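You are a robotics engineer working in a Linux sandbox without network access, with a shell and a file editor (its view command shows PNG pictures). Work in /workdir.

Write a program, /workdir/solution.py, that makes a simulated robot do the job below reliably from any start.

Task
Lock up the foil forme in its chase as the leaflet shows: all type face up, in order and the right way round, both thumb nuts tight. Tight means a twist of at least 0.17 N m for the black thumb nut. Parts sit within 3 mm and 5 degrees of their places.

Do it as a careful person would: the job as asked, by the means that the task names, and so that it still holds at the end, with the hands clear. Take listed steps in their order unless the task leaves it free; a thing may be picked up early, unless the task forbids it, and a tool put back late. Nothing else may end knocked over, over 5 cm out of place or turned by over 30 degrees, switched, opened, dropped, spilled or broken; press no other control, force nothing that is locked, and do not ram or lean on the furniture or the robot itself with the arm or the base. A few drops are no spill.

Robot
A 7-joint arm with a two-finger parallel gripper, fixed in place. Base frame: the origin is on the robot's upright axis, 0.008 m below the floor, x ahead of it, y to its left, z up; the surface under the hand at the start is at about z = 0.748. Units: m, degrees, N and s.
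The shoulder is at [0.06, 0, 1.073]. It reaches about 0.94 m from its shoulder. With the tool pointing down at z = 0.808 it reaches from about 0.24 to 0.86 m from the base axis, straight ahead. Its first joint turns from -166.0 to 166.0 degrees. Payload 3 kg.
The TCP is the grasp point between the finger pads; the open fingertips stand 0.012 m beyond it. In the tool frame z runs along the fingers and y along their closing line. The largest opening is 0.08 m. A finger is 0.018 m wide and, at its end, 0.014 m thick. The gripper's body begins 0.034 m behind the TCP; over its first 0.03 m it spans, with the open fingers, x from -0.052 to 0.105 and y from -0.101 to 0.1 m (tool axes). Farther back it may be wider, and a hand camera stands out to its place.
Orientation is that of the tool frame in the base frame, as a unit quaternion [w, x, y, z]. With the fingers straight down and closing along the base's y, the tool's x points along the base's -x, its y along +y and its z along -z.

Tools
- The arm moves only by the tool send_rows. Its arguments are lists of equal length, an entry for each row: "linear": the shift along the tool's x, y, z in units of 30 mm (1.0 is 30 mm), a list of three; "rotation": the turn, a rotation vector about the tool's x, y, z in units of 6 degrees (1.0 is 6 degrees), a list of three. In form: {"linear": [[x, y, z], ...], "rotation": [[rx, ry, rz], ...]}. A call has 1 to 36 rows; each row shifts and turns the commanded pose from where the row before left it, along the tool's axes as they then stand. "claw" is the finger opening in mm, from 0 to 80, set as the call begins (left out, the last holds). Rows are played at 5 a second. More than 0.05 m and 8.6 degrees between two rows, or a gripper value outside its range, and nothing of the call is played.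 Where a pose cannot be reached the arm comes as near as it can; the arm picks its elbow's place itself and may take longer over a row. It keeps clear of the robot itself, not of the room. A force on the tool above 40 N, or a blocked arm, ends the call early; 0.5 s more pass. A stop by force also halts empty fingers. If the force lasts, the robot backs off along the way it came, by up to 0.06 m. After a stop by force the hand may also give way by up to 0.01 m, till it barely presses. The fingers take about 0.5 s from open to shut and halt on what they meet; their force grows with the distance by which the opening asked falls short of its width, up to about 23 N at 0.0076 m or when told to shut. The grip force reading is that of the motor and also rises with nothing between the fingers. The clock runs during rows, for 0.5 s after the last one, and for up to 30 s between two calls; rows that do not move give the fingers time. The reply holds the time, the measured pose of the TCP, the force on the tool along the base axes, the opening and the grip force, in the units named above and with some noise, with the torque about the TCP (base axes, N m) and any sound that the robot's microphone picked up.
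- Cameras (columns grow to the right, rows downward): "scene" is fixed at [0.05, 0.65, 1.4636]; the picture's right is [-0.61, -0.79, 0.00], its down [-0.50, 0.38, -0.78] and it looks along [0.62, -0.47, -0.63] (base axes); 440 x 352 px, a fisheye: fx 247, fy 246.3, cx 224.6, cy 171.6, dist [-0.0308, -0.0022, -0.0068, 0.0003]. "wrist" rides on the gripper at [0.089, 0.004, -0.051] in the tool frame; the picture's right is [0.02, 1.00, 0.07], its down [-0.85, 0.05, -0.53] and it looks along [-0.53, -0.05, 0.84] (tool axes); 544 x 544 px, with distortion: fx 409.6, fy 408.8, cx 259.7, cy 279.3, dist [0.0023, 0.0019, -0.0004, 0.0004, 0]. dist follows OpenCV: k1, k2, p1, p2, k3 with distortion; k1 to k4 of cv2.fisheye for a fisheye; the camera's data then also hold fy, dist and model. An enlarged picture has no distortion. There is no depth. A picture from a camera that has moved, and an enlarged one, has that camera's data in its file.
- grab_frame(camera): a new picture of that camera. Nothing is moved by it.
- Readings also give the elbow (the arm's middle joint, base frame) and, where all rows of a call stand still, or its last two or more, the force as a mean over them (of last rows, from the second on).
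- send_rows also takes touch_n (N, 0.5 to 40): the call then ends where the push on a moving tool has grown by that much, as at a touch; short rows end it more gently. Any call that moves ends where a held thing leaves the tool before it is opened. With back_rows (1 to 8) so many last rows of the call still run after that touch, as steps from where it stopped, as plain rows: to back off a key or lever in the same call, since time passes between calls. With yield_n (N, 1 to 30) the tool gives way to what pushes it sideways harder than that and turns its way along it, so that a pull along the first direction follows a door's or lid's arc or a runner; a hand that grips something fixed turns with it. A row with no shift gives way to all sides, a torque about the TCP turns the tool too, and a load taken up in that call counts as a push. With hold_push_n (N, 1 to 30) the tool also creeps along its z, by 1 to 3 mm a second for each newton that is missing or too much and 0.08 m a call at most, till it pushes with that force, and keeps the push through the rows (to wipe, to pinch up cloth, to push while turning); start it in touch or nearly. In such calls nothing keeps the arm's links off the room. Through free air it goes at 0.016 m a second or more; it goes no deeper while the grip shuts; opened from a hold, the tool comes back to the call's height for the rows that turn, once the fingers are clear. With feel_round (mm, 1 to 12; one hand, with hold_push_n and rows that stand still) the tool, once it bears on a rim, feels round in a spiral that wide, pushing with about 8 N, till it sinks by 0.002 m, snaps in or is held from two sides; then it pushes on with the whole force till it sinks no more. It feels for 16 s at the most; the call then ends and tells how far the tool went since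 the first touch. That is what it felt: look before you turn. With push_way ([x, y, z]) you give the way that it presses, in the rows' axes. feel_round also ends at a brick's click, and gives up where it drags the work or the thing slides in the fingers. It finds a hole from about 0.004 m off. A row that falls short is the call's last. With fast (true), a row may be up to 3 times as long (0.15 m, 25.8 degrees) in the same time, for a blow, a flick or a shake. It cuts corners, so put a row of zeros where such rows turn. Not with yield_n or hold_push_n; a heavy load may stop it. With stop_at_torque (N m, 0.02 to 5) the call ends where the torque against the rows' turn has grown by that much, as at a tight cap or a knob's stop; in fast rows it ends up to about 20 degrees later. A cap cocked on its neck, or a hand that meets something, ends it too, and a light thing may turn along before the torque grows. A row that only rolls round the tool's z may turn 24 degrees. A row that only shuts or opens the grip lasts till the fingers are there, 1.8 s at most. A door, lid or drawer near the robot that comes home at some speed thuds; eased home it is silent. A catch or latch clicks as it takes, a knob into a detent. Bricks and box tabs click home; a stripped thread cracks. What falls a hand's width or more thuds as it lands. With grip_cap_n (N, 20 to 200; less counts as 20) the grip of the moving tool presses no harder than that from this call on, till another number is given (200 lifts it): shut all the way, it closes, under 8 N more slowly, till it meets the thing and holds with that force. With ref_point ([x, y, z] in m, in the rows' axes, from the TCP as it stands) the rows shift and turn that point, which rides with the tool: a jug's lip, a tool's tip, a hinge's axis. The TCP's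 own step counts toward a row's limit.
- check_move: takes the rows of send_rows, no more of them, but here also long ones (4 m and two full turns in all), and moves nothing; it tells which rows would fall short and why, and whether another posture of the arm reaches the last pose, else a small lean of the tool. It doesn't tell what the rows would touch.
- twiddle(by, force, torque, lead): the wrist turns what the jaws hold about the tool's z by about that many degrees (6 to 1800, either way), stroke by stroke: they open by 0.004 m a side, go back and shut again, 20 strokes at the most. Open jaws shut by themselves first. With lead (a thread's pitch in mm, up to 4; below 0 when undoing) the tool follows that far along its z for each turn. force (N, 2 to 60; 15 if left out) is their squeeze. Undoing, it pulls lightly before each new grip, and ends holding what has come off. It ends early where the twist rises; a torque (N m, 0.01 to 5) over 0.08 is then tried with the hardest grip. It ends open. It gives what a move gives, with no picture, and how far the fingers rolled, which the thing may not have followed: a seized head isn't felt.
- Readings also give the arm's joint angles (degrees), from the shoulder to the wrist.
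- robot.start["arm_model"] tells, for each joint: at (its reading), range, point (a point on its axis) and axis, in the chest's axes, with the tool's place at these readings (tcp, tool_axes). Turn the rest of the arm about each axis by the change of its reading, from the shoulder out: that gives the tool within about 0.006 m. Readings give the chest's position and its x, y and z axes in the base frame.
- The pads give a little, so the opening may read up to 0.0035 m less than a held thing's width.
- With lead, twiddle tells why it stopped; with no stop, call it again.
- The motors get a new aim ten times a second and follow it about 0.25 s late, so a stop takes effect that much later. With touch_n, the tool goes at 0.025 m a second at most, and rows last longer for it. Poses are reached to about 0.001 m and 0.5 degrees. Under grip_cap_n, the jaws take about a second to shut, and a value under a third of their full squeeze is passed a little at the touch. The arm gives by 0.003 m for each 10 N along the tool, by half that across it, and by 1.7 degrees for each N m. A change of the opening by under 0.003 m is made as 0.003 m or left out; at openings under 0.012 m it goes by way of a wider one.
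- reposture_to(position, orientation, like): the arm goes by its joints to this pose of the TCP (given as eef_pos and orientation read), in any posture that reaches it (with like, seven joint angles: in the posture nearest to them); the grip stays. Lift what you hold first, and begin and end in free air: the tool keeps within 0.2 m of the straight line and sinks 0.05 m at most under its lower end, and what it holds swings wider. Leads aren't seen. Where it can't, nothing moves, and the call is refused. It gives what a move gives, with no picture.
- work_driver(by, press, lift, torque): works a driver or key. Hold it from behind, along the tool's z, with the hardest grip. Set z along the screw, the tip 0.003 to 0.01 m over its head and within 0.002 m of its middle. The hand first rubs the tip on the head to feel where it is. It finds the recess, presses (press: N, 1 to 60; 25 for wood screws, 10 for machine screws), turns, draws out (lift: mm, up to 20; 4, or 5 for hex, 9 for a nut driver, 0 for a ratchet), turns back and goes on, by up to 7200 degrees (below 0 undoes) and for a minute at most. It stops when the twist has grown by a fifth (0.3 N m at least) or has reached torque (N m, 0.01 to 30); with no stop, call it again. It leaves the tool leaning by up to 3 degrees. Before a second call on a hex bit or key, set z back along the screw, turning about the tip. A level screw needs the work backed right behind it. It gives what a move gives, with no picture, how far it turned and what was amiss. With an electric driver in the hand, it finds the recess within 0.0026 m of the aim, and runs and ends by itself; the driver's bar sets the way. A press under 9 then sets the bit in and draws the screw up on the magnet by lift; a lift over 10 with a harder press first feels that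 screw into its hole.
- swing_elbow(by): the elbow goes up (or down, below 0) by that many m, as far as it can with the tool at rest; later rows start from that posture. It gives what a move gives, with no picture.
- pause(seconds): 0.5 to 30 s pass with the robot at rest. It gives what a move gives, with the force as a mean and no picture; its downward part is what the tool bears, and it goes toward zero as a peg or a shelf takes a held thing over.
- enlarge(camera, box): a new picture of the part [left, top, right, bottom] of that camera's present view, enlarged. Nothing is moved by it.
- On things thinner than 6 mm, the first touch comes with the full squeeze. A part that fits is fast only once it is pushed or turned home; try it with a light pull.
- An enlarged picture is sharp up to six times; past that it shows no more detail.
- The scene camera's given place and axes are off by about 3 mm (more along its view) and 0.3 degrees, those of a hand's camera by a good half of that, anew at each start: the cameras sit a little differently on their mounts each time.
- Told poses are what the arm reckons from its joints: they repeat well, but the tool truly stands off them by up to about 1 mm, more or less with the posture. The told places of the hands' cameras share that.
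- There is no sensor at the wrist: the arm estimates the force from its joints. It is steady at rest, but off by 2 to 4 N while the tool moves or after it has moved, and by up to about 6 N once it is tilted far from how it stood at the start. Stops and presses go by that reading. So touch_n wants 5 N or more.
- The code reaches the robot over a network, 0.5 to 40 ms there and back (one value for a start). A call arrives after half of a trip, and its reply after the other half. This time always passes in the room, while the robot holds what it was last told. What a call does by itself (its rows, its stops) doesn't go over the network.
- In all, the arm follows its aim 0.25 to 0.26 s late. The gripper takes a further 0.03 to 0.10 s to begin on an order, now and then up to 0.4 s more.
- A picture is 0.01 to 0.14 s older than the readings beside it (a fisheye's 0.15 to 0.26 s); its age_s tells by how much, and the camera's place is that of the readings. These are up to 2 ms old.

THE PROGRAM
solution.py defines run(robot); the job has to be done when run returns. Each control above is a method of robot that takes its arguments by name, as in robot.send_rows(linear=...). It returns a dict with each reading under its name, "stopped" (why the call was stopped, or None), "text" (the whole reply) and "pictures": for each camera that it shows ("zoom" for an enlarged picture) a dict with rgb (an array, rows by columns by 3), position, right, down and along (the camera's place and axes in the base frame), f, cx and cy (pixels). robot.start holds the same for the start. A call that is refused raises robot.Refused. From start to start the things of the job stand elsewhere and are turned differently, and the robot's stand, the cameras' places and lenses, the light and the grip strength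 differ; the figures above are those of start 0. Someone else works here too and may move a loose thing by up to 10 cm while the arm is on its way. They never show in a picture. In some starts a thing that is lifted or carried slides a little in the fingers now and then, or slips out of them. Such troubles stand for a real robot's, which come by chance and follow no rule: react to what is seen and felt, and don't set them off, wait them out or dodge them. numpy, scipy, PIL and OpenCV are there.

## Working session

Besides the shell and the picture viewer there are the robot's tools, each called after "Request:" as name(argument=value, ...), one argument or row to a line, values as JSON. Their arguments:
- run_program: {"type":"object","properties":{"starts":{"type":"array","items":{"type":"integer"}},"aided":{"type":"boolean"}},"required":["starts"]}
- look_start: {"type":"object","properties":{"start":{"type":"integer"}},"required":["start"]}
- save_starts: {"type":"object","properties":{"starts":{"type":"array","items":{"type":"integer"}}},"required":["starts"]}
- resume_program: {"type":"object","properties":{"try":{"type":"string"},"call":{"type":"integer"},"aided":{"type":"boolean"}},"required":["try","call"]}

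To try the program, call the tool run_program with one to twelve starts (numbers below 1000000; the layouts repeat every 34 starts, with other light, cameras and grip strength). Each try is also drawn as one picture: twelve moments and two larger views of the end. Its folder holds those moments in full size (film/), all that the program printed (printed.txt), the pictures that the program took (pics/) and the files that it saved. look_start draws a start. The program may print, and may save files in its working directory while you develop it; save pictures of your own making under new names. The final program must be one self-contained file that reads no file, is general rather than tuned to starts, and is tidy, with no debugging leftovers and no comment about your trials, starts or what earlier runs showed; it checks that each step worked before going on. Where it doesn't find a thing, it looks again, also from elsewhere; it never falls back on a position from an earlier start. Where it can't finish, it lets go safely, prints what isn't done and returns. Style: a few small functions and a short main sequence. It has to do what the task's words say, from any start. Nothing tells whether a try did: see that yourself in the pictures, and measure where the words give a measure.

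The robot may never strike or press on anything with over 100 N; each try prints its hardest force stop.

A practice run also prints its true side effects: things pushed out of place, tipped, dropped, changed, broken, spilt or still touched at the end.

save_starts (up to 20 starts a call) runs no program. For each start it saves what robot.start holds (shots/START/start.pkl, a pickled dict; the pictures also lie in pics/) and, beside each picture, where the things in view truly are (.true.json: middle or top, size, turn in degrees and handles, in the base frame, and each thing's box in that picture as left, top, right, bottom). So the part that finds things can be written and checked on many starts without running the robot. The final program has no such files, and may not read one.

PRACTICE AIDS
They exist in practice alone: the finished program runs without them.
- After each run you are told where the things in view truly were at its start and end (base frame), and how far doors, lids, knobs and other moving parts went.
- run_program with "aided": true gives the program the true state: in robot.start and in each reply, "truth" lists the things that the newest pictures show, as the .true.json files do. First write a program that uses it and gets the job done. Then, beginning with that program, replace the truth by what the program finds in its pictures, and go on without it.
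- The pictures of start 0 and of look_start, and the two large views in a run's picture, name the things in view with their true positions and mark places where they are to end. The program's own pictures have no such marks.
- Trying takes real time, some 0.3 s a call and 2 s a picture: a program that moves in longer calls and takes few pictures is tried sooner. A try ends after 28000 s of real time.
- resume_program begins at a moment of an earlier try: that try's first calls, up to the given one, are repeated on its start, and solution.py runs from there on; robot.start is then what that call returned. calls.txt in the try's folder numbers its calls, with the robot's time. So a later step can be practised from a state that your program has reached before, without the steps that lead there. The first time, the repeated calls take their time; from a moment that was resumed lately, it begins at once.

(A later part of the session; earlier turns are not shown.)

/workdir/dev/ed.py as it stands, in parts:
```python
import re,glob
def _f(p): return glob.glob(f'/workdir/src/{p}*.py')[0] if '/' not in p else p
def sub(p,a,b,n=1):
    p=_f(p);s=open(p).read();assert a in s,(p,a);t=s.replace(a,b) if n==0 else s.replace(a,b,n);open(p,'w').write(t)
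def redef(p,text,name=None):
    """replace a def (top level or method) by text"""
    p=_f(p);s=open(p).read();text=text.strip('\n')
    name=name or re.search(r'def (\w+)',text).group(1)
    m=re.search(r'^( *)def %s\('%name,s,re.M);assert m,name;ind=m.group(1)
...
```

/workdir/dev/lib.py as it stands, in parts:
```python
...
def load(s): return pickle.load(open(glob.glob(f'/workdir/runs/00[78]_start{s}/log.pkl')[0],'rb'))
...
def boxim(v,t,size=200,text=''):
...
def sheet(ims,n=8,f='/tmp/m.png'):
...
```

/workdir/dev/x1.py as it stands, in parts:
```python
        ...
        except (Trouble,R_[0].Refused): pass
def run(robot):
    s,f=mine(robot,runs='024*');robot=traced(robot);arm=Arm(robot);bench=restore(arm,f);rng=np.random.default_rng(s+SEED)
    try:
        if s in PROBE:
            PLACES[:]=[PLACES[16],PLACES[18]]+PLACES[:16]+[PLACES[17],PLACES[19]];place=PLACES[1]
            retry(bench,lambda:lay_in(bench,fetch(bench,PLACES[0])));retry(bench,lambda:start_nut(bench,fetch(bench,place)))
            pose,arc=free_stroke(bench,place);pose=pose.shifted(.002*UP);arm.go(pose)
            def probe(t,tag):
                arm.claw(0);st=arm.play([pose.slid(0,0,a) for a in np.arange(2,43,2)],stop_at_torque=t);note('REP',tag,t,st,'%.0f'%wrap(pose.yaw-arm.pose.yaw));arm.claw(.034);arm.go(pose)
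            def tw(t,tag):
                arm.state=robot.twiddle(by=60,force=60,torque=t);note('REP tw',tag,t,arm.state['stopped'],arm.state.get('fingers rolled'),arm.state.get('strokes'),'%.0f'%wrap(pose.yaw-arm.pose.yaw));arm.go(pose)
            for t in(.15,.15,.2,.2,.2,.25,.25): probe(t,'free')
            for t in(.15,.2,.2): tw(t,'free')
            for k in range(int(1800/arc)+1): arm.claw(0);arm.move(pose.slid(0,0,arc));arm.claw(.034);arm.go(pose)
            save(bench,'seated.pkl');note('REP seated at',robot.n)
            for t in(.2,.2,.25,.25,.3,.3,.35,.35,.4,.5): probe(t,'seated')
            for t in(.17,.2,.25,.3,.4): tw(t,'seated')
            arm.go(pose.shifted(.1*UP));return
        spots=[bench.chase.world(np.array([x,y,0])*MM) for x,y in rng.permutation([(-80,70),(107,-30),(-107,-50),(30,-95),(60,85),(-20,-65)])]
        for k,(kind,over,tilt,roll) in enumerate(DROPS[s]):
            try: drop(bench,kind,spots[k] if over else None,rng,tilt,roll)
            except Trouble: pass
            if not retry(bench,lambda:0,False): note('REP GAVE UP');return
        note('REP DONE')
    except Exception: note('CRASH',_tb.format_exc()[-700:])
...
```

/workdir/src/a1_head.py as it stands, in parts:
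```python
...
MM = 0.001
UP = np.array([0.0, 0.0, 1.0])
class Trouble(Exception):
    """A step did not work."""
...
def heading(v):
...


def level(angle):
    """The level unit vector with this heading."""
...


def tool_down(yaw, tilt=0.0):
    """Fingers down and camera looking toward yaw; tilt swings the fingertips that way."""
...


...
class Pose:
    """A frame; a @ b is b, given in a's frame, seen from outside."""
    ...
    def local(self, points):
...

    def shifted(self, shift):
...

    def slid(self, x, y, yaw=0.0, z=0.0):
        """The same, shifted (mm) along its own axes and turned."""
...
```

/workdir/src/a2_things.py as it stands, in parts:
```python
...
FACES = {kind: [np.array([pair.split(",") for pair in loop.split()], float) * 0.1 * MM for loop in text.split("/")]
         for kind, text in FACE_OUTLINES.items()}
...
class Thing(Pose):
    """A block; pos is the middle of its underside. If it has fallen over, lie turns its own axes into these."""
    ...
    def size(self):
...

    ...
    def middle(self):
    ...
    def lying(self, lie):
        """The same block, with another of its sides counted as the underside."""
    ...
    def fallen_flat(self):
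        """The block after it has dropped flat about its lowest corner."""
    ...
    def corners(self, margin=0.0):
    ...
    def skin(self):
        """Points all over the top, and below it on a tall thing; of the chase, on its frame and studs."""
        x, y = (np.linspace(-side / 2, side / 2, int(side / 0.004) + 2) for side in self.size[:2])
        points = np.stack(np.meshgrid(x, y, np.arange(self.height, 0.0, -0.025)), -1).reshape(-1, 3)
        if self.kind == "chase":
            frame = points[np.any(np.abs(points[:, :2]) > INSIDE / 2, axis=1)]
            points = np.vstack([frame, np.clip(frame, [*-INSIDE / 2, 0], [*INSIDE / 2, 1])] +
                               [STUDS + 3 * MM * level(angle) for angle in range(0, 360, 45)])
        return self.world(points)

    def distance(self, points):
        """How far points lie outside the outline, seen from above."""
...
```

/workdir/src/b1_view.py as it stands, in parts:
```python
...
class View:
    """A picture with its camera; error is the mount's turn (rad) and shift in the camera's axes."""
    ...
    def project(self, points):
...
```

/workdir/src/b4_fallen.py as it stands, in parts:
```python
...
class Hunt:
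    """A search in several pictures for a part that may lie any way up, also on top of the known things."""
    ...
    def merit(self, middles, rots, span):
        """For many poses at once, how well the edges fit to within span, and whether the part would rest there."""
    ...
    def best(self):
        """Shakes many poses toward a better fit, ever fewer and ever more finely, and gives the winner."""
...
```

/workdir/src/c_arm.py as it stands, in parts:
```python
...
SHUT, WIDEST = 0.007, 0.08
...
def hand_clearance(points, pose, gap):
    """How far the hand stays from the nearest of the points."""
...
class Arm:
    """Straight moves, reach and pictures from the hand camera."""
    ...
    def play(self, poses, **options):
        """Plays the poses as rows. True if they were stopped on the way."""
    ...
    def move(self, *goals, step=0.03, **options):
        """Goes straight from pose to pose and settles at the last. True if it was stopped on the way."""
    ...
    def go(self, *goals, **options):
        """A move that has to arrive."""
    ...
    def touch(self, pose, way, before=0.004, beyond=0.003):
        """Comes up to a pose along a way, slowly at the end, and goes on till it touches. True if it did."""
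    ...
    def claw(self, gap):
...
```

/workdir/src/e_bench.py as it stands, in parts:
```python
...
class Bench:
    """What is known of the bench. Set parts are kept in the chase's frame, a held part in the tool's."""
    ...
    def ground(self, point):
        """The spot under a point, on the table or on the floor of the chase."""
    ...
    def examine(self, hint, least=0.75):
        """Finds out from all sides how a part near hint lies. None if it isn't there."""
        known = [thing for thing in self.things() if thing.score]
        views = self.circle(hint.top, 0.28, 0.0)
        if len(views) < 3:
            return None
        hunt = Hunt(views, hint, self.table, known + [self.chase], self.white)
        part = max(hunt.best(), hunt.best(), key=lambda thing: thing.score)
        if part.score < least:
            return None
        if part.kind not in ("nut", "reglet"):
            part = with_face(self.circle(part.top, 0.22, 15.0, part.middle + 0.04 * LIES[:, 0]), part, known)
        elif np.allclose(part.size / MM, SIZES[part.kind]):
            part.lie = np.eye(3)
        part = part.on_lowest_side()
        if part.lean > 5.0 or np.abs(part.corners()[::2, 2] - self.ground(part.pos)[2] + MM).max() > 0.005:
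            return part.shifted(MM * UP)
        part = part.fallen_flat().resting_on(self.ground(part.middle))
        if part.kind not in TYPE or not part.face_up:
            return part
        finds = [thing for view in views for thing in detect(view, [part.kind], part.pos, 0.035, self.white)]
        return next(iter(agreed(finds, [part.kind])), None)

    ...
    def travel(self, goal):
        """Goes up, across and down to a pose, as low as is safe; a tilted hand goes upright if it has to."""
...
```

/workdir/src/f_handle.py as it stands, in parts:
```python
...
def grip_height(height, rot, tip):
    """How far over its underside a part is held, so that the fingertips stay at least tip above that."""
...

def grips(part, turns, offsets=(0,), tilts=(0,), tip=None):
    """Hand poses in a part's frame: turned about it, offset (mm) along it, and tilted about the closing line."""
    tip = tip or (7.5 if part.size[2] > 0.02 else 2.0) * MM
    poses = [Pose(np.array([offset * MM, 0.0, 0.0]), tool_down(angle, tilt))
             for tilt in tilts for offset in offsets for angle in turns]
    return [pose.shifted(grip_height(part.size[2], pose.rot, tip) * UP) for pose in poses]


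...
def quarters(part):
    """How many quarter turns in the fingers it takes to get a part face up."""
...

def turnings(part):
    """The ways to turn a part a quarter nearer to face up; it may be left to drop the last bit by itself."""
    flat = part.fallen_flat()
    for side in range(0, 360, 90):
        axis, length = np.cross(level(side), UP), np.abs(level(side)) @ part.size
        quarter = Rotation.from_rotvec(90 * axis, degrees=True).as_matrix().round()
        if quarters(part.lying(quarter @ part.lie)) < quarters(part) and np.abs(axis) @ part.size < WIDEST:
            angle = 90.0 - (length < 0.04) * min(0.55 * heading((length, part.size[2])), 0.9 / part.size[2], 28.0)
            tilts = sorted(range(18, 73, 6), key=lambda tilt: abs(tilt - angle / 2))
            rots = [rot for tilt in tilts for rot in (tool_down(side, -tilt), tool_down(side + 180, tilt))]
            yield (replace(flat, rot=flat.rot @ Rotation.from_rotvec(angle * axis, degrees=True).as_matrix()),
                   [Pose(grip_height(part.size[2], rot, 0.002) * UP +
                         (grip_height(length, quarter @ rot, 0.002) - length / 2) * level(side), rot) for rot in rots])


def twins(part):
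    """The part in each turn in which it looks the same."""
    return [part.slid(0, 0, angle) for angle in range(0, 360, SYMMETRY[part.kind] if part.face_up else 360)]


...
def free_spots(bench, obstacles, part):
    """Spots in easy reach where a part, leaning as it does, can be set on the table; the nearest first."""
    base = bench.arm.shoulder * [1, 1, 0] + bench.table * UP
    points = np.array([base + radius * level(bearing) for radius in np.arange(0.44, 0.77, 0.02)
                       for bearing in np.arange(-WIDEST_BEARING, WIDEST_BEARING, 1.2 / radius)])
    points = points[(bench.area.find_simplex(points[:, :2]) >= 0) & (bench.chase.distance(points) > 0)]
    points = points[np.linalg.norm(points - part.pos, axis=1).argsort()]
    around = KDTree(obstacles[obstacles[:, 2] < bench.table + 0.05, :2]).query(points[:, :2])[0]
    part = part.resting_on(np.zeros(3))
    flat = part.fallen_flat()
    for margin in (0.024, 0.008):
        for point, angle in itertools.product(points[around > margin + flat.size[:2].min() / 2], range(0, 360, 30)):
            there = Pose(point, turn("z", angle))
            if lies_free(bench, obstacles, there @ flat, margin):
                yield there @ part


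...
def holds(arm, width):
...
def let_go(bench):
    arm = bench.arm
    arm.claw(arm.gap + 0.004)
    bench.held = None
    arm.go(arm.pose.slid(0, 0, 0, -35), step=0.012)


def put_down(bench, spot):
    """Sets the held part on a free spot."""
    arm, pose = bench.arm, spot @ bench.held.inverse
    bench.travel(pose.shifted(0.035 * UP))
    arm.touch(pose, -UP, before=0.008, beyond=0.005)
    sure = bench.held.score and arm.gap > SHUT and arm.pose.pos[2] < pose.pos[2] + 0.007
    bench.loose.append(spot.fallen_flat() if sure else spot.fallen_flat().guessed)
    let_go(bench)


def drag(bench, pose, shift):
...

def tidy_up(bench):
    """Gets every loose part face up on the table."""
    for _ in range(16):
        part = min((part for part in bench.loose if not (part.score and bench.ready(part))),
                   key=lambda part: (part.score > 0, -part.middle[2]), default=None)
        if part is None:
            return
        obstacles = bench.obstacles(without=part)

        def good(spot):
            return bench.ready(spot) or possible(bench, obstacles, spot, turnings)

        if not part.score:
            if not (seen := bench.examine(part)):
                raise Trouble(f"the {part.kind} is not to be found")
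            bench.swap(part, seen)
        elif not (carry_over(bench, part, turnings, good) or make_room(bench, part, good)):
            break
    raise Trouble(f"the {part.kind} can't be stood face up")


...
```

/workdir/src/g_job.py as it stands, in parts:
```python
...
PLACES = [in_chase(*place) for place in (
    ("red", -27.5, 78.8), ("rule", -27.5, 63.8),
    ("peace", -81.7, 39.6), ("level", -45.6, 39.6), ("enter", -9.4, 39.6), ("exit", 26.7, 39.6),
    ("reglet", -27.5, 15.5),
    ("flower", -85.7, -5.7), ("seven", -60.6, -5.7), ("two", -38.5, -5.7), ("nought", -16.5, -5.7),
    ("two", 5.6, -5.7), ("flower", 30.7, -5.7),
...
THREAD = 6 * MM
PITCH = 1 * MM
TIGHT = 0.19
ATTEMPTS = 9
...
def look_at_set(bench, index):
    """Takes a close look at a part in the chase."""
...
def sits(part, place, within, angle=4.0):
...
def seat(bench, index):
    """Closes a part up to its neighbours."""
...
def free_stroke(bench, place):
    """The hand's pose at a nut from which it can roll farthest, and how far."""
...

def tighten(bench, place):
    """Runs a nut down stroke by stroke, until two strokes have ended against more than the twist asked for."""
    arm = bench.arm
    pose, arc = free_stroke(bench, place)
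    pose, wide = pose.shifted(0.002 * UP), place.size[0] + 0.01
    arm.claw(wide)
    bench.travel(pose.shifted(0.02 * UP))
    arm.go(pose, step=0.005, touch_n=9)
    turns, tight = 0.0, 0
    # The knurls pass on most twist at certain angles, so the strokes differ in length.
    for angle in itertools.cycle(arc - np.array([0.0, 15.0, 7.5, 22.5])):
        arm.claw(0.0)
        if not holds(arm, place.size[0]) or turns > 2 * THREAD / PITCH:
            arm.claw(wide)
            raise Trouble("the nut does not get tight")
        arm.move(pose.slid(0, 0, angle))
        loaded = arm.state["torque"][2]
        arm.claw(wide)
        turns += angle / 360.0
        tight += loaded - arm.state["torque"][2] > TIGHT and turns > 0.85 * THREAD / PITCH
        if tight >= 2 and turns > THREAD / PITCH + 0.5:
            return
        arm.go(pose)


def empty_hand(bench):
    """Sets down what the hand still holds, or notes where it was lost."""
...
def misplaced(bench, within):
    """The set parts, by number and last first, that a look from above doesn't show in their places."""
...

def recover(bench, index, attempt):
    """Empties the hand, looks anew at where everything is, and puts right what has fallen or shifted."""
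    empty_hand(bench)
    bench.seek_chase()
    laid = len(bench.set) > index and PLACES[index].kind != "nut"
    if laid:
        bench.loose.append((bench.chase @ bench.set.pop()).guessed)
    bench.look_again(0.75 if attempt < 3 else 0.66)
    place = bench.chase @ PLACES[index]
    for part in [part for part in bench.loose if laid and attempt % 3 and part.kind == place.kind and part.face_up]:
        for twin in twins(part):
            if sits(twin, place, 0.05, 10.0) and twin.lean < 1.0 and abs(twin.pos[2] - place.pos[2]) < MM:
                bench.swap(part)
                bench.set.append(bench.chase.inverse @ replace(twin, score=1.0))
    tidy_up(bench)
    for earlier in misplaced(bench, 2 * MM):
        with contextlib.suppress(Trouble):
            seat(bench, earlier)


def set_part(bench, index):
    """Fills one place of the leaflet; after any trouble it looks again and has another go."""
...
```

```bash
cd /workdir && for s in 5 8 1; do echo == $s; grep "PLAN\|EXAM\|REP\|TROUBLE" runs/026_start$s/trace.txt | tail -14 | cut -c1-150; done
```

```text
== 5
EXAM 253 nought 0.98 face [0 0 1] lean 0 z 0 moved 2 chase 181 [(0, array([-0.14, -1.34, -1.37]))]
REP DROP green 0 50
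EXAM 330 green 1.11 face [0 1 0] lean 0 z 0 moved 6 chase 30 [(90, array([-0.73,  0.01, -0.02]))]
PLAN turnings green tilts 30 -60
EXAM 366 green 0.97 face [ 0 -1  0] lean 0 z 0 moved 1 chase 49 [(90, array([-1.42, -0.13, -0.02]))]
PLAN lifts green tilts -0 -0
EXAM 402 green 0.95 face [ 0 -1  0] lean 0 z 0 moved 2 chase 50 [(90, array([-0.07,  0.17, -0.02]))]
PLAN lifts green tilts 0 0
EXAM 437 green 0.97 face [ 0 -1  0] lean 0 z 0 moved 1 chase 49 [(90, array([-1.14, -0.01, -0.02]))]
PLAN turnings green tilts 72 -12
EXAM 473 green 1.13 face [0 0 1] lean 0 z 0 moved 2 chase 49 [(0, array([-0.37, -0.79, -0.02]))]
REP DROP quoin 0 50
EXAM 552 quoin 0.94 face [0 0 1] lean 0 z 0 moved 0 chase 96 []
REP DONE
== 8
REP DROP quoin 50 0
EXAM 78 quoin 0.88 face [0 0 1] lean 10 z 13 moved 5 chase -38 []
PLAN lifts quoin tilts -9 0
EXAM 115 quoin 0.88 face [0 0 1] lean 0 z 0 moved 1 chase 37 []
REP DROP seven 50 0
EXAM 219 seven 1.05 face [ 0  0 -1] lean 0 z 0 moved 60 chase 55 [(180, array([ 0.58, -0.5 , -0.85]))]
PLAN turnings seven tilts -24 42
EXAM 255 seven 1.05 face [ 0 -1  0] lean 0 z 0 moved 4 chase 55 [(90, array([ 0.47, -0.83,  0.5 ]))]
PLAN turnings seven tilts -18 47
EXAM 290 seven 0.97 face [0 0 1] lean 0 z 0 moved 3 chase 53 [(0, array([-0.06, -0.71, -0.85]))]
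REP DROP green 0 50
EXAM 374 green 1.08 face [0 0 1] lean 0 z 0 moved 0 chase 317 [(180, array([ 0.39, -0.06,  0.5 ]))]
REP DONE
== 1
PLAN turnings quoin tilts -13 48
EXAM 363 quoin 0.80 face [ 0  0 -1] lean 0 z 0 moved 13 chase 64 []
PLAN turnings quoin tilts -18 72
EXAM 390 quoin None []
TROUBLE 390 retry/rc/recover/tidy_up the quoin is not to be found
EXAM 469 quoin None []
EXAM 481 quoin None []
TROUBLE 481 retry/rc/recover/tidy_up the quoin is not to be found
EXAM 553 quoin 0.68 face [ 0 -1  0] lean 17 z 10 moved 112 chase 139 []
PLAN lifts green tilts -0 -0
TROUBLE 564 retry/rc/recover/tidy_up the quoin can't be stood face up
EXAM 628 quoin None []
EXAM 636 quoin None []
REP DONE
```

```bash
cd /workdir && ls runs/026_start8/pics | tail -30 | tr '\n' ' '; cat dev/mont.py; ls runs/026_start1/pics | grep png | awk -F_ '$1>=100' | tr '\n' ' ' | cut -c1-1500
```

```text
393_wrist.json 393_wrist.png 396_wrist.json 396_wrist.png 399_wrist.json 399_wrist.png 401_wrist.json 401_wrist.png 403_wrist.json 403_wrist.png 405_wrist.json 405_wrist.png 407_wrist.json 407_wrist.png 409_wrist.json 409_wrist.png 411_zoom.json 411_zoom.png 413_zoom.json 413_zoom.png 415_zoom.json 415_zoom.png 417_zoom.json 417_zoom.png 420_zoom.json 420_zoom.png 422_zoom.json 422_zoom.png 425_wrist.json 425_wrist.png import sys,cv2,numpy as np
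def mont(files,cols,out,scale=1.0,label=True):
    ims=[cv2.imread(f) if isinstance(f,str) else f for f in files]
    ims=[cv2.resize(i,None,fx=scale,fy=scale,interpolation=cv2.INTER_AREA if scale<1 else cv2.INTER_CUBIC) for i in ims]
    h=max(i.shape[0] for i in ims);w=max(i.shape[1] for i in ims)
    rows=(len(ims)+cols-1)//cols
    M=np.zeros((rows*h,cols*w,3),np.uint8)
    for k,i in enumerate(ims):
        if i.ndim==2:i=cv2.cvtColor(i,cv2.COLOR_GRAY2BGR)
        y,x=k//cols*h,k%cols*w
        M[y:y+i.shape[0],x:x+i.shape[1]]=i
        if label:cv2.putText(M,str(k),(x+4,y+16),0,0.55,(0,255,255),1)
    cv2.imwrite(out,M)
if __name__=='__main__':
    mont(sys.argv[4:],int(sys.argv[2]),sys.argv[1],float(sys.argv[3]))
100_zoom.png 104_wrist.png 106_zoom.png 116_wrist.png 121_wrist.png 124_wrist.png 127_wrist.png 131_wrist.png 134_wrist.png 138_wrist.png 141_wrist.png 145_wrist.png 148_wrist.png 151_wrist.png 155_wrist.png 158_wrist.png 161_wrist.png 165_wrist.png 168_wrist.png 171_wrist.png 174_wrist.png 177_wrist.png 180_wrist.png 184_wrist.png 187_wrist.png 190_zoom.png 193_zoom.png 195_zoom.png 197_zoom.png 199_zoom.png 201_zoom.png 205_wrist.png 207_zoom.png 216_wrist.png 220_wrist.png 223_wrist.png 227_wrist.png 230_wrist.png 233_wrist.png 236_wrist.png 240_wrist.png 243_wrist.png 246_wrist.png 249_wrist.png 253_wrist.png 256_wrist.png 259_wrist.png 262_wrist.png 266_wrist.png 268_wrist.png 270_wrist.png 272_wrist.png 274_wrist.png 277_wrist.png 279_wrist.png 281_zoom.png 283_zoom.png 285_zoom.png 287_zoom.png 290_zoom.png 292_zoom.png 299_wrist.png 304_wrist.png 307_wrist.png 310_wrist.png 313_wrist.png 316_wrist.png 320_wrist.png 323_wrist.png 326_wrist.png 329_wrist.png 332_wrist.png 335_wrist.png 339_wrist.png 342_wrist.png 344_wrist.png 346_wrist.png 348_wrist.png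 350_wrist.png 352_wrist.png 355_wrist.png 357_zoom.png 359_zoom.png 361_zoom.png 363_zoom.png 365_zoom.png 367_zoom.png 385_wrist.png 387_wrist.png 389_wrist.png 391_wrist.png 393_wrist.png 395_wrist.png 397_zoom.png 399_zoom.png 401_zoom.png 403_zoom.png 407_zoom.png 410_zoom.png 425_wrist.png 430_wrist.png 432_wrist.png 434_wrist.png 436_wrist.png 438_wrist.png 439_wrist.png 443_wrist.png 446_wrist.png 449_wrist.png 4
```

```bash
cd /workdir && P=runs/026_start8/pics; Q=runs/026_start1/pics; python dev/mont.py v/a.png 3 0.7 $P/411_zoom.png $P/417_zoom.png $Q/397_zoom.png $Q/425_wrist.png $Q/430_wrist.png $Q/434_wrist.png; grep -A22 "EXAM 363" runs/026_start1/trace.txt | cut -c1-175 | sed 's#retry/recover/tidy_up/##'
```

```text
EXAM 363 quoin 0.80 face [ 0  0 -1] lean 0 z 0 moved 13 chase 64 []
PLAN turnings quoin tilts -18 72
  364 send carry_over/pick/travel/go 8  [463.4 244.8 804.7] F [ 0.  -0.5 -0.5] T 0.07 w 79.8 g 0 q [  68   28  -34  129   18   47 -202] 
  365 send carry_over/pick/go 4 {'claw': np.float64(41.500000000000014)} [458.8 240.8 790.4] F [-0.6 -1.  -0.2] T 0.01 w 41.8 g 0 q [  64   29  -30  130 
  366 send carry_over/pick/go 10 {'touch_n': 9} [450.5 234.8 757.6] F [ 0.7 -0.9 -0.8] T -0.05 w 41.8 g 0 q [  56   31  -22  131   14   40 -199] 
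  367 send carry_over/pick/claw 4 {'claw': 0.0} [450.6 234.8 757.6] F [ 0.2 -0.3 -0.4] T -0.04 w 29.6 g 27 q [  56   31  -22  131   14   39 -199] 
  368 send carry_over/pick/go 6 {'touch_n': 14} [450.3 234.6 786.3] F [ 0.8 -1.2 -2.9] T -0.13 w 29.6 g 27 q [  57   26  -23  132   11   43 -197] 
  369 send carry_over/put_down/travel/go 36  [612.1 210.2 841.7] F [-0.8  0.1 -0.3] T 0.02 w 29.6 g 28 q [ 31  71 -42  59  63 127  18] 
  370 send carry_over/put_down/travel/go 8  [627.1 208.4 822.1] F [ 0.  -0.5 -1. ] T -0.08 w 29.6 g 26 q [ 29  68 -39  72  78 120  28] 
  371 send carry_over/put_down/touch 9 {'touch_n': 9} [626.8 207.4 794.4] F [-0.7 -0.9 -0.5] T -0.10 w 29.6 g 27 q [ 27  71 -37  70  78 119  27] 
  372 send carry_over/put_down/touch 14 {'touch_n': 6} [627.3 207.1 786. ] F [-1.4 -1.   0.7] T -0.11 w 29.6 g 27 q [ 27  72 -37  69  78 118  27] STOP ro
  373 send carry_over/put_down/let_go/claw 4 {'claw': 33.6} [627.3 207.2 785.9] F [-1.2 -0.5  1.2] T -0.10 w 33.8 g 0 q [ 27  72 -37  69  78 118  28] 
  374 send carry_over/put_down/let_go/go 6  [649.5 182.7 796.3] F [-1.2 -1.   1.9] T -0.32 w 33.8 g 0 q [ 21  74 -36  61  78 121  31] 
  375 send examine/circle/travel/go 16  [ 616.5  251.7 1007.1] F [ 0.2 -1.2 -0.8] T -0.22 w 33.8 g 0 q [ 90  49 -82 106  51  73  72] 
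  376 send examine/circle/claw 4 {'claw': 80.0} [ 616.6  251.8 1007.1] F [ 0.3 -1.3 -0.8] T -0.22 w 80.2 g 0 q [ 90  49 -82 106  51  73  72] 
  377 grab_frame examine/circle/look 
  378 send examine/circle/travel/lift_elbow 5  [ 616.3  251.  1040.8] F [ 0.5 -1.3 -1.1] T -0.21 w 80.2 g 0 q [ 91  47 -84 104  48  76  73] 
  379 repo examine/circle/travel/lift_elbow/swing 0  [ 653.2  267.2 1041.3] F [ 0.6 -1.4 -1.4] T -0.12 w 80.2 g 0 q [ 33  19 -10  97   4  63 101] 
  380 paus examine/circle/travel/lift_elbow/swing 0 {'seconds': 0.5} [ 653.2  267.3 1040.9] F [ 0.7 -1.3 -1.3] T -0.12 w 80.2 g 0 q [ 33  19 -10  97   4 
  381 send examine/circle/travel/go 13  [ 586.3  232.2 1006.8] F [-0.2 -1.7 -0.4] T -0.04 w 80.2 g 0 q [ 28   9  -4 118   1  54  44] 
  382 grab_frame examine/circle/look 
  383 send examine/circle/travel/go 13  [ 587.5  195.9 1007.3] F [ 0.1 -1.   0.5] T -0.10 w 80.2 g 0 q [ 22   6  -2 120   0  54 -17] 
  384 grab_frame examine/circle/look 
```

View /workdir/v/a.png

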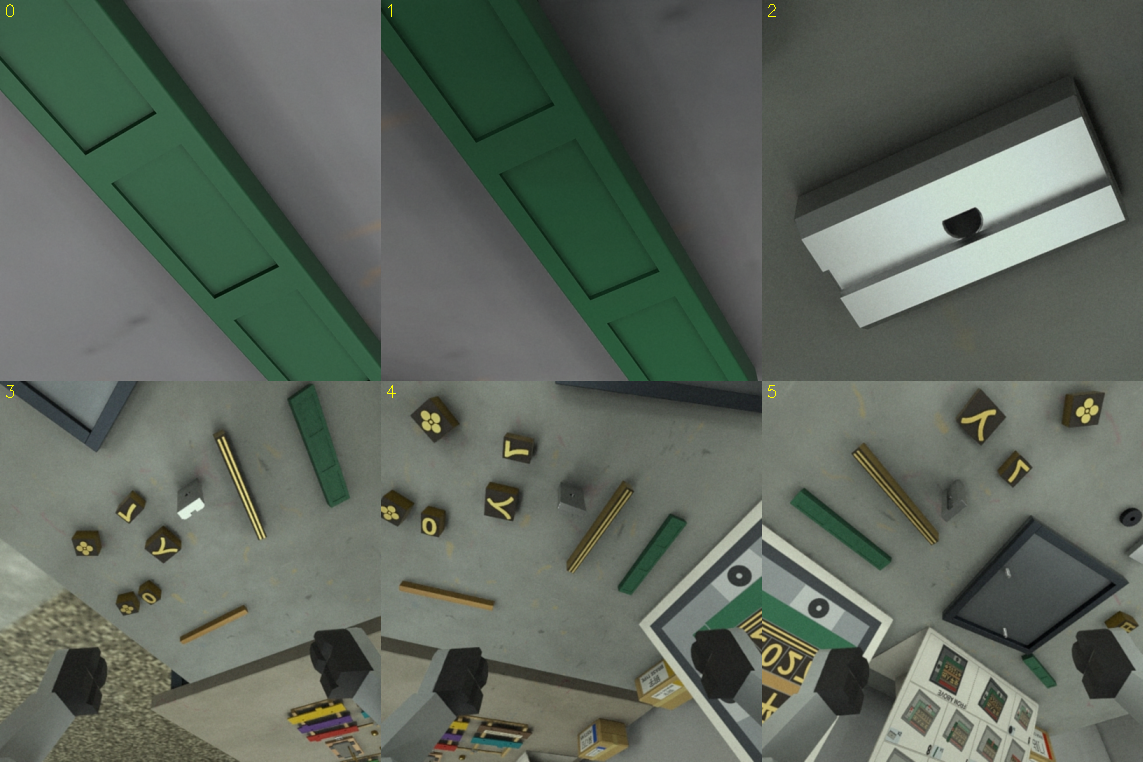

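```bash
cd /workdir; grep "PLAN\|EXAM\|REP\|TROUBLE" runs/026_start1/trace.txt | head -16 | cut -c1-150; cat dev/lib.py; cat src/b1_view.py | head -75
```

```text
REP DROP red 0 50
EXAM 80 red 1.15 face [0 0 1] lean 0 z 0 moved 0 chase 396 [(0, array([-0.04, -0.29, -0.11]))]
REP DROP exit 50 0
EXAM 169 exit 0.96 face [0 0 1] lean 0 z 0 moved 1 chase 86 [(0, array([ 0.34, -0.21, -1.46]))]
REP DROP quoin 0 0
EXAM 252 quoin 0.87 face [0 0 1] lean 2 z 18 moved 11 chase -9 []
PLAN lifts quoin tilts 1 -0
TROUBLE 258 carry_over/put_down/travel/go row 5: the held thing left the tool; the commanded pose is now the measured one
EXAM 323 quoin 0.79 face [ 0  0 -1] lean 17 z -0 moved 2 chase 26 []
PLAN turnings quoin tilts -13 48
EXAM 363 quoin 0.80 face [ 0  0 -1] lean 0 z 0 moved 13 chase 64 []
PLAN turnings quoin tilts -18 72
EXAM 390 quoin None []
TROUBLE 390 retry/rc/recover/tidy_up the quoin is not to be found
EXAM 469 quoin None []
EXAM 481 quoin None []
import glob,pickle,sys,time,os
sys.path.insert(0,'/workdir/dev')
from mont import mont
for _f in sorted(glob.glob('/workdir/src/*.py')): exec(compile(open(_f).read(),_f,'exec'))
np.set_printoptions(precision=2,suppress=True,linewidth=170)
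STARTS=[0,1,2,3,4,5,6,7,8,9,10,11,13]
def load(s): return pickle.load(open(glob.glob(f'/workdir/runs/00[78]_start{s}/log.pkl')[0],'rb'))
def kind(n): return [k for k in ('chase','reglet','green','red','rule','quoin','nut','peace','level','enter','exit','flower','seven','two','nought','') if k in n][0]
def tthing(t): return Thing(np.array(t['centre'][:2]+[t['foot_top_z'][0]]),turn('z',t['yaw']),kind(t['name']))
def mk(l,err=np.zeros(6)): return View(l['pic'],err,finger_blocks(Pose(l['pos'],l['rot']),l['gap']))
def draw(v,things,sc=1,col=(0,255,0)):
    im=cv2.resize(v.picture['rgb'][...,::-1].copy(),None,fx=sc,fy=sc,interpolation=cv2.INTER_CUBIC)
    for t in things:
        p=t.world(outline(t,v.eye)[0]);p=p[v.sees(p)]
        for u in (v.project(p)+.5)*sc-.5: cv2.circle(im,tuple(int(x) for x in np.round(u*16)),12,col,-1,cv2.LINE_AA,4)
    return im
STARTS2=[0,1,2,3,5,8,12,14,15,16,17,19]
def load2(s):
    D=pickle.load(open(f'/workdir/runs/009_start{s}/log.pkl','rb'))
    for k in('calib','survey','out'): D[k]=[View(p,D['err'],[Thing(*f,'finger') for f in F]) for p,F in D[k]]
    D['chase']=Thing(*D['c'][2][:2],'chase');return D

import json
def fits(run,who=None,kinds=None):
    d=glob.glob(f'/workdir/runs/{run}')[0];f=open(d+'/fits.pkl','rb');J=[(j,json.load(open(j))) for j in sorted(glob.glob(d+'/pics/*.json'))]
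    while True:
        try: e=pickle.load(f)
        except EOFError: return
        if who and e['who'] not in who.split() or kinds and e['got'][2] not in kinds.split(): continue
        p=e['pic'];j=min(J,key=lambda j:np.abs(np.array(j[1]['position'])-p['position']).sum()+np.abs(np.array(j[1]['along'])-p['along']).sum()+abs(j[1]['f']-p['f'])*1e-3+1e-6*abs(int(os.path.basename(j[0]).split('_')[0])-p['n']))[0]
        v=View(dict(p,rgb=cv2.imread(j[:-4]+'png')[...,::-1].copy()),np.zeros(6),[Thing(*t) for t in e['fingers']]);v.eye=e['eye'];v.axes=e['axes']
        yield v,Thing(*e['guess']),Thing(*e['got']),[Thing(*t) for t in e['others']]

def unview(d):
    v=View(d[0],np.zeros(6),[Thing(*t) for t in d[3]]);v.eye,v.axes=d[1],d[2];return v
def drops(run='025_*'):
    for f in sorted(glob.glob(f'/workdir/runs/{run}/drops.pkl')):
        for k,d in enumerate(pickle.load(open(f,'rb'))):
            d=dict(d,name=f.split('start')[1].split('/')[0]+'.%d'%k,a=[unview(x) for x in d['a']],b=[unview(x) for x in d['b']],hint=Thing(*d['hint']),known=[Thing(*t) for t in d['known']],chase=Thing(*d['chase']))
            yield d
def drop1(name):
    d=pickle.load(open('/workdir/dev/dr/'+name,'rb'))
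    return dict(d,name=name,a=[unview(x) for x in d['a']],b=[unview(x) for x in d['b']],hint=Thing(*d['hint']),known=[Thing(*t) for t in d['known']],chase=Thing(*d['chase']))
def boxim(v,t,size=200,text=''):
    im=cv2.resize(v.picture['rgb'][...,::-1],(size,size),interpolation=cv2.INTER_AREA);o=t.lying(np.eye(3));c=(v.project(o.corners())+.5)*size/len(v.rgb)-.5
    for i in range(8):
        for b in(1,2,4):
            if not i&b: cv2.line(im,tuple(np.int32(c[i]*16).tolist()),tuple(np.int32(c[i|b]*16).tolist()),(0,255,0) if i&1 and b>1 else (255,255,0),1,cv2.LINE_AA,4)
    cv2.putText(im,text,(2,14),0,.5,(0,0,255),1);return im
def sheet(ims,n=8,f='/tmp/m.png'):
    ims=list(ims)
    while len(ims)%n: ims.append(ims[0]*0)
    cv2.imwrite(f,np.vstack([np.hstack(ims[i:i+n]) for i in range(0,len(ims),n)]))
# ---------------------------------------------------------------- pictures

class View:
    """A picture with its camera; error is the mount's turn (rad) and shift in the camera's axes."""

    def __init__(self, picture, error, fingers=()):
        self.picture, self.fingers = picture, list(fingers)
        self.rgb = picture["rgb"].astype(np.float32)
        self.focus = np.array([picture["f"], picture.get("fy", picture["f"])])
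        self.centre = np.array([picture["cx"], picture["cy"]])
        self.dist = np.array(picture.get("dist", np.zeros(5)), float)
        self.told = Rotation.from_matrix(np.c_[picture["right"], picture["down"], picture["along"]])
        self.correct(error)

    def correct(self, error):
        self.eye = np.array(self.picture["position"]) + self.told.apply(error[3:])
        self.axes = (self.told * Rotation.from_rotvec(error[:3])).as_matrix()

    def project(self, points):
        local = (points - self.eye) @ self.axes
        depth = np.maximum(local[..., 2], 0.01)
        x, y = np.clip(local[..., 0] / depth, -1.2, 1.2), np.clip(local[..., 1] / depth, -1.2, 1.2)
        k1, k2, p1, p2, k3 = self.dist
        r = x * x + y * y
        gain = 1 + r * (k1 + r * (k2 + r * k3))
        bent = (x * gain + 2 * p1 * x * y + p2 * (r + 2 * x * x), y * gain + 2 * p2 * x * y + p1 * (r + 2 * y * y))
        return np.stack(bent, -1) * self.focus + self.centre

    def cells(self, points):
        """The rows and columns of the pixels nearest to the points."""
        pixels = np.clip(self.project(points) + 0.5, 0, len(self.rgb) - 1).astype(int)
        return pixels[..., 1], pixels[..., 0]

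    def rays(self, pixels):
        flat = cv2.undistortPoints(((pixels - self.centre) / self.focus)[None], np.eye(3), self.dist).reshape(-1, 2)
        return unit(np.c_[flat, np.ones(len(flat))] @ self.axes.T)

    def sees(self, points, others=()):
        pixels = self.project(points)
        seen = np.all((pixels > 3) & (pixels < len(self.rgb) - 4), -1)
        for other in self.fingers + list(others):
            seen &= ~other.hides(points, self.eye)
        return seen

    def sample(self, pixels):
        pixels = pixels.astype(np.float32)
        return cv2.remap(self.rgb, pixels[..., 0], pixels[..., 1], cv2.INTER_CUBIC, borderMode=cv2.BORDER_REPLICATE)

    def pixel_size(self, point):
        return (point - self.eye) @ self.axes[:, 2] / self.focus[0]


def outline(thing, eye):
    """Points on the edges of a thing that show from eye, the edges' directions, and which are of its face."""
    half, height, eye = thing.size[:2] / 2, thing.size[2], thing.local(eye)
    own = thing.inverse @ thing.lying(np.eye(3))
    foot = (3.0 if thing.kind == "quoin" else 0.6) * MM
    points, along = [], []

    def line(a, b, fewest=8):
        count = int(np.clip(np.linalg.norm(b - a) / (3 * MM), fewest, 40))
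        points.append(a + np.linspace(0, 1, count + 2)[1:-1, None] * (b - a))
        along.append(np.tile(unit(b - a), (count, 1)))

    def arc(radius, z, angles):
        points.append([radius * level(angle) + z * UP for angle in angles])
        along.append([level(angle + 90) for angle in angles])

    if thing.kind in BORES:
        arc(BORES[thing.kind] / 2, height, np.arange(0, 360, 12))
    if thing.kind == "nut":
        angles = np.arange(0, 360, 3.7)
        facing = np.array([level(angle) @ eye > half[0] for angle in angles])
        arc(half[0], height, angles[~facing])
        if facing.any():
```

```bash
cd /workdir && cat >> dev/lib.py <<'EOF'
def picview(run,n,err):
    j=glob.glob(f'/workdir/runs/{run}/pics/{n:03d}_*.json')[0];p=json.load(open(j));p['rgb']=cv2.imread(j[:-4]+'png')[...,::-1].copy();return View(p,err)
def state(run,name):
    D=pickle.load(open(f'/workdir/runs/{run}/{name}','rb'));D['chase']=Thing(*D['chase']);D['loose']=[Thing(*t) for t in D['loose']];D['set']=[Thing(*t) for t in D['set']];D.update(D['rest']);return D
EOF
cat > /tmp/t.py <<'EOF'
exec(open('/workdir/dev/lib.py').read())
D=state('026_start1','r390.pkl');V=[picview('026_start1',n,D['err']) for n in (425,430,432,434,436,438)]
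h=[t for t in D['loose'] if not t.score][0];print(h.kind,h.size,h.pos)
H=Hunt(V,h,D['table'],[t for t in D['loose'] if t.score]+[D['chase']],D['white'])
print(H.merit(h.middle[None],(h.rot@h.lie)[None],.0008),H.merit(h.middle[None],(h.rot@h.lie)[None],.0025))
for k in range(2):
    b=H.best();print(b.score,(b.middle-h.middle)/MM,b.size,b.lean)
H.seeds=lambda n:(np.tile(h.middle,(600,1)),np.tile(h.rot@h.lie,(600,1,1)))
b=H.best();print(b.score,(b.middle-h.middle)/MM,b.size,b.lean)
ims=[]
for v in V:
    im=boxim(v,b,544*3);c=((v.project(b.middle)+.5)*3).astype(int);ims.append(im[c[1]-130:c[1]+130,c[0]-100:c[0]+100])
sheet(ims,6,'/workdir/v/a.png')
EOF
python /tmp/t.py
```

```text
quoin [0.03 0.01 0.06] [0.62 0.21 0.74]
[0.39] [0.7]
0.4751949307210487 [49.23 30.43  3.95] [0.06 0.01 0.03] 2.2228830775516513
0.4836587492281285 [42.25 40.35  4.55] [0.06 0.01 0.03] 1.5971858248934152
0.46625669769846156 [-0.24 -0.43 -0.84] [0.03 0.01 0.06] 1.0409283111691867
```

View /workdir/v/a.png

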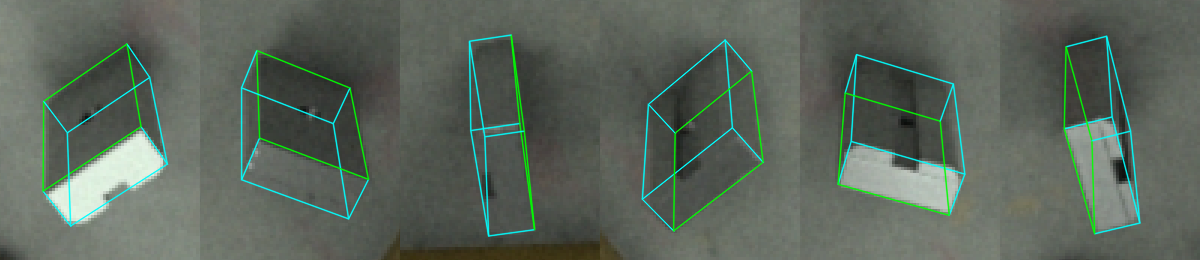

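```bash
cd /workdir && mkdir -p bak/s27 && cp src/*.py bak/s27/ && cat > /tmp/e.py <<'EOF'
import sys;sys.path.insert(0,'/workdir/dev')
from ed import *
sub('f_','''    return [pose.shifted(grip_height(part.size[2], pose.rot, tip) * UP) for pose in poses]
''','''    return clear_of(part, [pose.shifted(grip_height(part.size[2], pose.rot, tip) * UP) for pose in poses])
''')
sub('f_','''def grips(part,''','''def clear_of(part, poses):
    """Of the hand poses in a part's frame, those in which only the fingers can touch it."""
    skin = part.local(part.skin())
    return [pose for pose in poses if hand_clearance(skin, pose, WIDEST) > -2 * MM]


def grips(part,''')
redef('f_','''
def turnings(part):
    """The ways to turn a part a quarter nearer to face up; it may be left to drop the last bit by itself.

    A bar goes by way of standing on end, held near its middle so that it doesn't swing in the fingers.
    """
    flat, height = part.fallen_flat(), min(part.size[2], 0.1)
    for side in range(0, 360, 90):
        axis, length = np.cross(level(side), UP), np.abs(level(side)) @ part.size
        quarter = Rotation.from_rotvec(90 * axis, degrees=True).as_matrix().round()
        if quarters(part.lying(quarter @ part.lie)) < quarters(part) and np.abs(axis) @ part.size < WIDEST:
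            angle = 90.0 - (max(length, height) < 0.04) * min(0.55 * heading((length, height)), 0.9 / height, 28.0)
            tilts = sorted(range(12, 79, 6), key=lambda tilt: abs(tilt - angle / 2))
            rots = [rot for tilt in tilts for rot in (tool_down(side, -tilt), tool_down(side + 180, tilt))]
            poses = [Pose((grip_height(min(length, 0.1), quarter @ rot, 0.002) - length / 2) * level(side)
                          + grip_height(height, rot, 0.002) * UP, rot) for rot in rots]
            yield (replace(flat, rot=flat.rot @ Rotation.from_rotvec(angle * axis, degrees=True).as_matrix()),
                   clear_of(part, poses))
''')
sub('a2','np.arange(self.height, 0.0, -0.025)','np.arange(self.height, 0.0, -0.025 if self.height < 0.05 else -0.006)')
sub('f_','''for radius in np.arange(0.44, 0.77, 0.02)''','''for radius in np.arange(nearest, 0.77, 0.02)''')
sub('f_','''    base = bench.arm.shoulder * [1, 1, 0] + bench.table * UP
''','''    base = bench.arm.shoulder * [1, 1, 0] + bench.table * UP
    nearest = 0.52 if part.fallen_flat().height > 0.1 else 0.44
''')
redef('f_','''
def put_down(bench, spot):
    """Sets the held part on a free spot."""
    arm, pose, part = bench.arm, spot @ bench.held.inverse, spot.fallen_flat()
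    bench.travel(pose.shifted(0.035 * UP))
    landed = arm.touch(pose, -UP, before=0.008, beyond=0.005) and arm.pose.pos[2] < pose.pos[2] + 0.007
    on_end = part.height > 0.05
    bench.loose.append(part if landed and arm.gap > SHUT and (bench.held.score or on_end) else part.guessed)
    let_go(bench)
''')
sub('e_','if part.kind not in ("nut", "reglet"):','if part.kind in FACES or part.kind == "quoin":')
sub('e_','''        if part.lean > 5.0 or np.abs(part.corners()[::2, 2] - self.ground(part.pos)[2] + MM).max() > 0.005:
''','''        propped = min(part.distance(thing.skin()).min() for thing in known + [self.chase]) < 0.003
        raised = np.abs(part.corners()[::2, 2] - self.ground(part.pos)[2] + MM).max() > 0.005
        if part.lean > 20.0 or part.pos[2] > self.table + 0.012 or propped and (part.lean > 5.0 or raised):
''')
sub('g_','TIGHT = 0.19','TIGHT = 0.2')
redef('g_','''
def tighten(bench, place):
    """Runs a nut down stroke by stroke till the fingers slip on it, and feels twice that it resists enough twist."""
    arm = bench.arm
    pose, arc = free_stroke(bench, place)
    pose, wide = pose.shifted(0.002 * UP), place.size[0] + 0.01
    arm.claw(wide)
    bench.travel(pose.shifted(0.02 * UP))
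    arm.go(pose, step=0.005, touch_n=9)
    seated, tight = 360.0 * THREAD / PITCH, 0
    for turned in np.arange(0.0, 2 * seated, arc):
        arm.claw(0.0)
        gripped = holds(arm, place.size[0])
        if gripped and turned > seated:
            tight += arm.play([pose.slid(0, 0, angle) for angle in range(2, 26, 2)], stop_at_torque=TIGHT)
        if gripped:
            arm.move(pose.slid(0, 0, arc))
        arm.claw(wide)
        if tight == 2 or not gripped:
            break
        arm.go(pose)
    if tight < 2:
        raise Trouble("the nut does not get tight")
''')
sub('g_','''    tidy_up(bench)
    for earlier in misplaced(bench, 2 * MM):
        with contextlib.suppress(Trouble):
            seat(bench, earlier)
''','''    tidy_up(bench)
''')
sub('g_','''def recover(''','''def close_up(bench):
    """Seats again whatever has shifted in the chase."""
    for index in misplaced(bench, 2 * MM):
        with contextlib.suppress(Trouble):
            seat(bench, index)


def recover(''')
sub('g_','''                recover(bench, index, attempt)
''','''                recover(bench, index, attempt)
            if attempt or place.kind in ("green", "quoin"):
                close_up(bench)
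''')
sub('g_','''and puts right what has fallen or shifted''','''and stands up what has fallen''')
redef('g_','''
def run(robot):
    arm, bench = Arm(robot), None
    try:
        bench = Bench(arm)
        for index in range(len(PLACES)):
            set_part(bench, index)
        check_forme(bench)
    except (Trouble, robot.Refused) as trouble:
        print(f"The forme is not locked up: {trouble}")
        with contextlib.suppress(Trouble, robot.Refused):
            empty_hand(bench)
    arm.move(arm.pose.shifted(max(1.0 - arm.pose.pos[2], 0.0) * UP))
''')
sub('g_','''def run(robot):''','''def check_forme(bench):
    """Looks over the finished forme, and closely at any part that seems out of its place."""
    for index in misplaced(bench, 2.5 * MM):
        if not sits(look_at_set(bench, index), PLACES[index], 3 * MM, 5.0):
            raise Trouble(f"the {PLACES[index].kind} has left its place")


def run(robot):''')
sub('g_','''    arm = bench.arm
    if not bench.held:
        return
    part, obstacles = arm.pose @ bench.held, bench.obstacles()
''','''    if not (bench and bench.held):
        return
    arm, obstacles = bench.arm, bench.obstacles()
    part = arm.pose @ bench.held
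''')
EOF
python /tmp/e.py && cat dev/sim2.py && (time python dev/sim2.py 0 100 x) 2>&1 | tail -30 | cut -c1-200
```

```text
# dry run of tidy_up with random fallen parts
_n=__name__;__name__='x';exec(open('/workdir/dev/sim.py').read());__name__=_n
def two(a):
    s,k=a;rng=np.random.default_rng(100*s+k);b=bench_of(s);i=int(rng.integers(20));t0=time.time()
    for pl in PLACES[:i+1]: part=[p for p in b.loose if p.kind==pl.kind][0];b.loose.remove(part)
    b.set=PLACES[:i];o=b.obstacles();o=o[o[:,2]<b.table+.04]
    for _ in range(5000):
        lie=LIES[rng.integers(24)]
        t=Thing(np.zeros(3),turn('z',rng.uniform(0,360)),part.kind,1.,lie).on_lowest_side()
        if t.size[2]>.1: continue
        if t.kind in('nut','reglet') and np.allclose(t.size/MM,SIZES[t.kind]): t.lie=np.eye(3)
        u=rng.random();t=t.resting_on(b.ground(part.pos*u+(1-u)*b.chase.world(pl.pos)+rng.normal(0,.01,3)))
        if t.distance(o).min()>0: break
    b.loose.append(t);EV.clear();b.arm.bad=set()
    try: tidy_up(b)
    except Trouble as e: EV.append('FAIL')
    return f'{s}.{k} {i} {t.kind} {t.lie[:,2].astype(int)} {"chase" if t.pos[2]>b.table+.002 else "r%.2f"%np.hypot(*(t.pos-b.arm.shoulder)[:2])} gap{t.distance(o).min()/MM:.0f} cpu{time.time()-t0:.0f} '+' '.join(EV+sorted(b.arm.bad)).replace(t.kind+' ','')
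if __name__=='__main__':
    import multiprocessing as mp
    with mp.Pool(2) as P:
        for x in P.imap(two,[(s,k) for s in(0,1,2,3,5,6,7,8,12,14,16,17) for k in range(int(sys.argv[1]),int(sys.argv[2]))]):
            if len(sys.argv)<4 or any(w in x for w in('FAIL','BOARD','STEP')): print(x[:230])
Still running in the background as job /tmp/bash_jobs.1000/8c3503a24179 (pid 6201).
```

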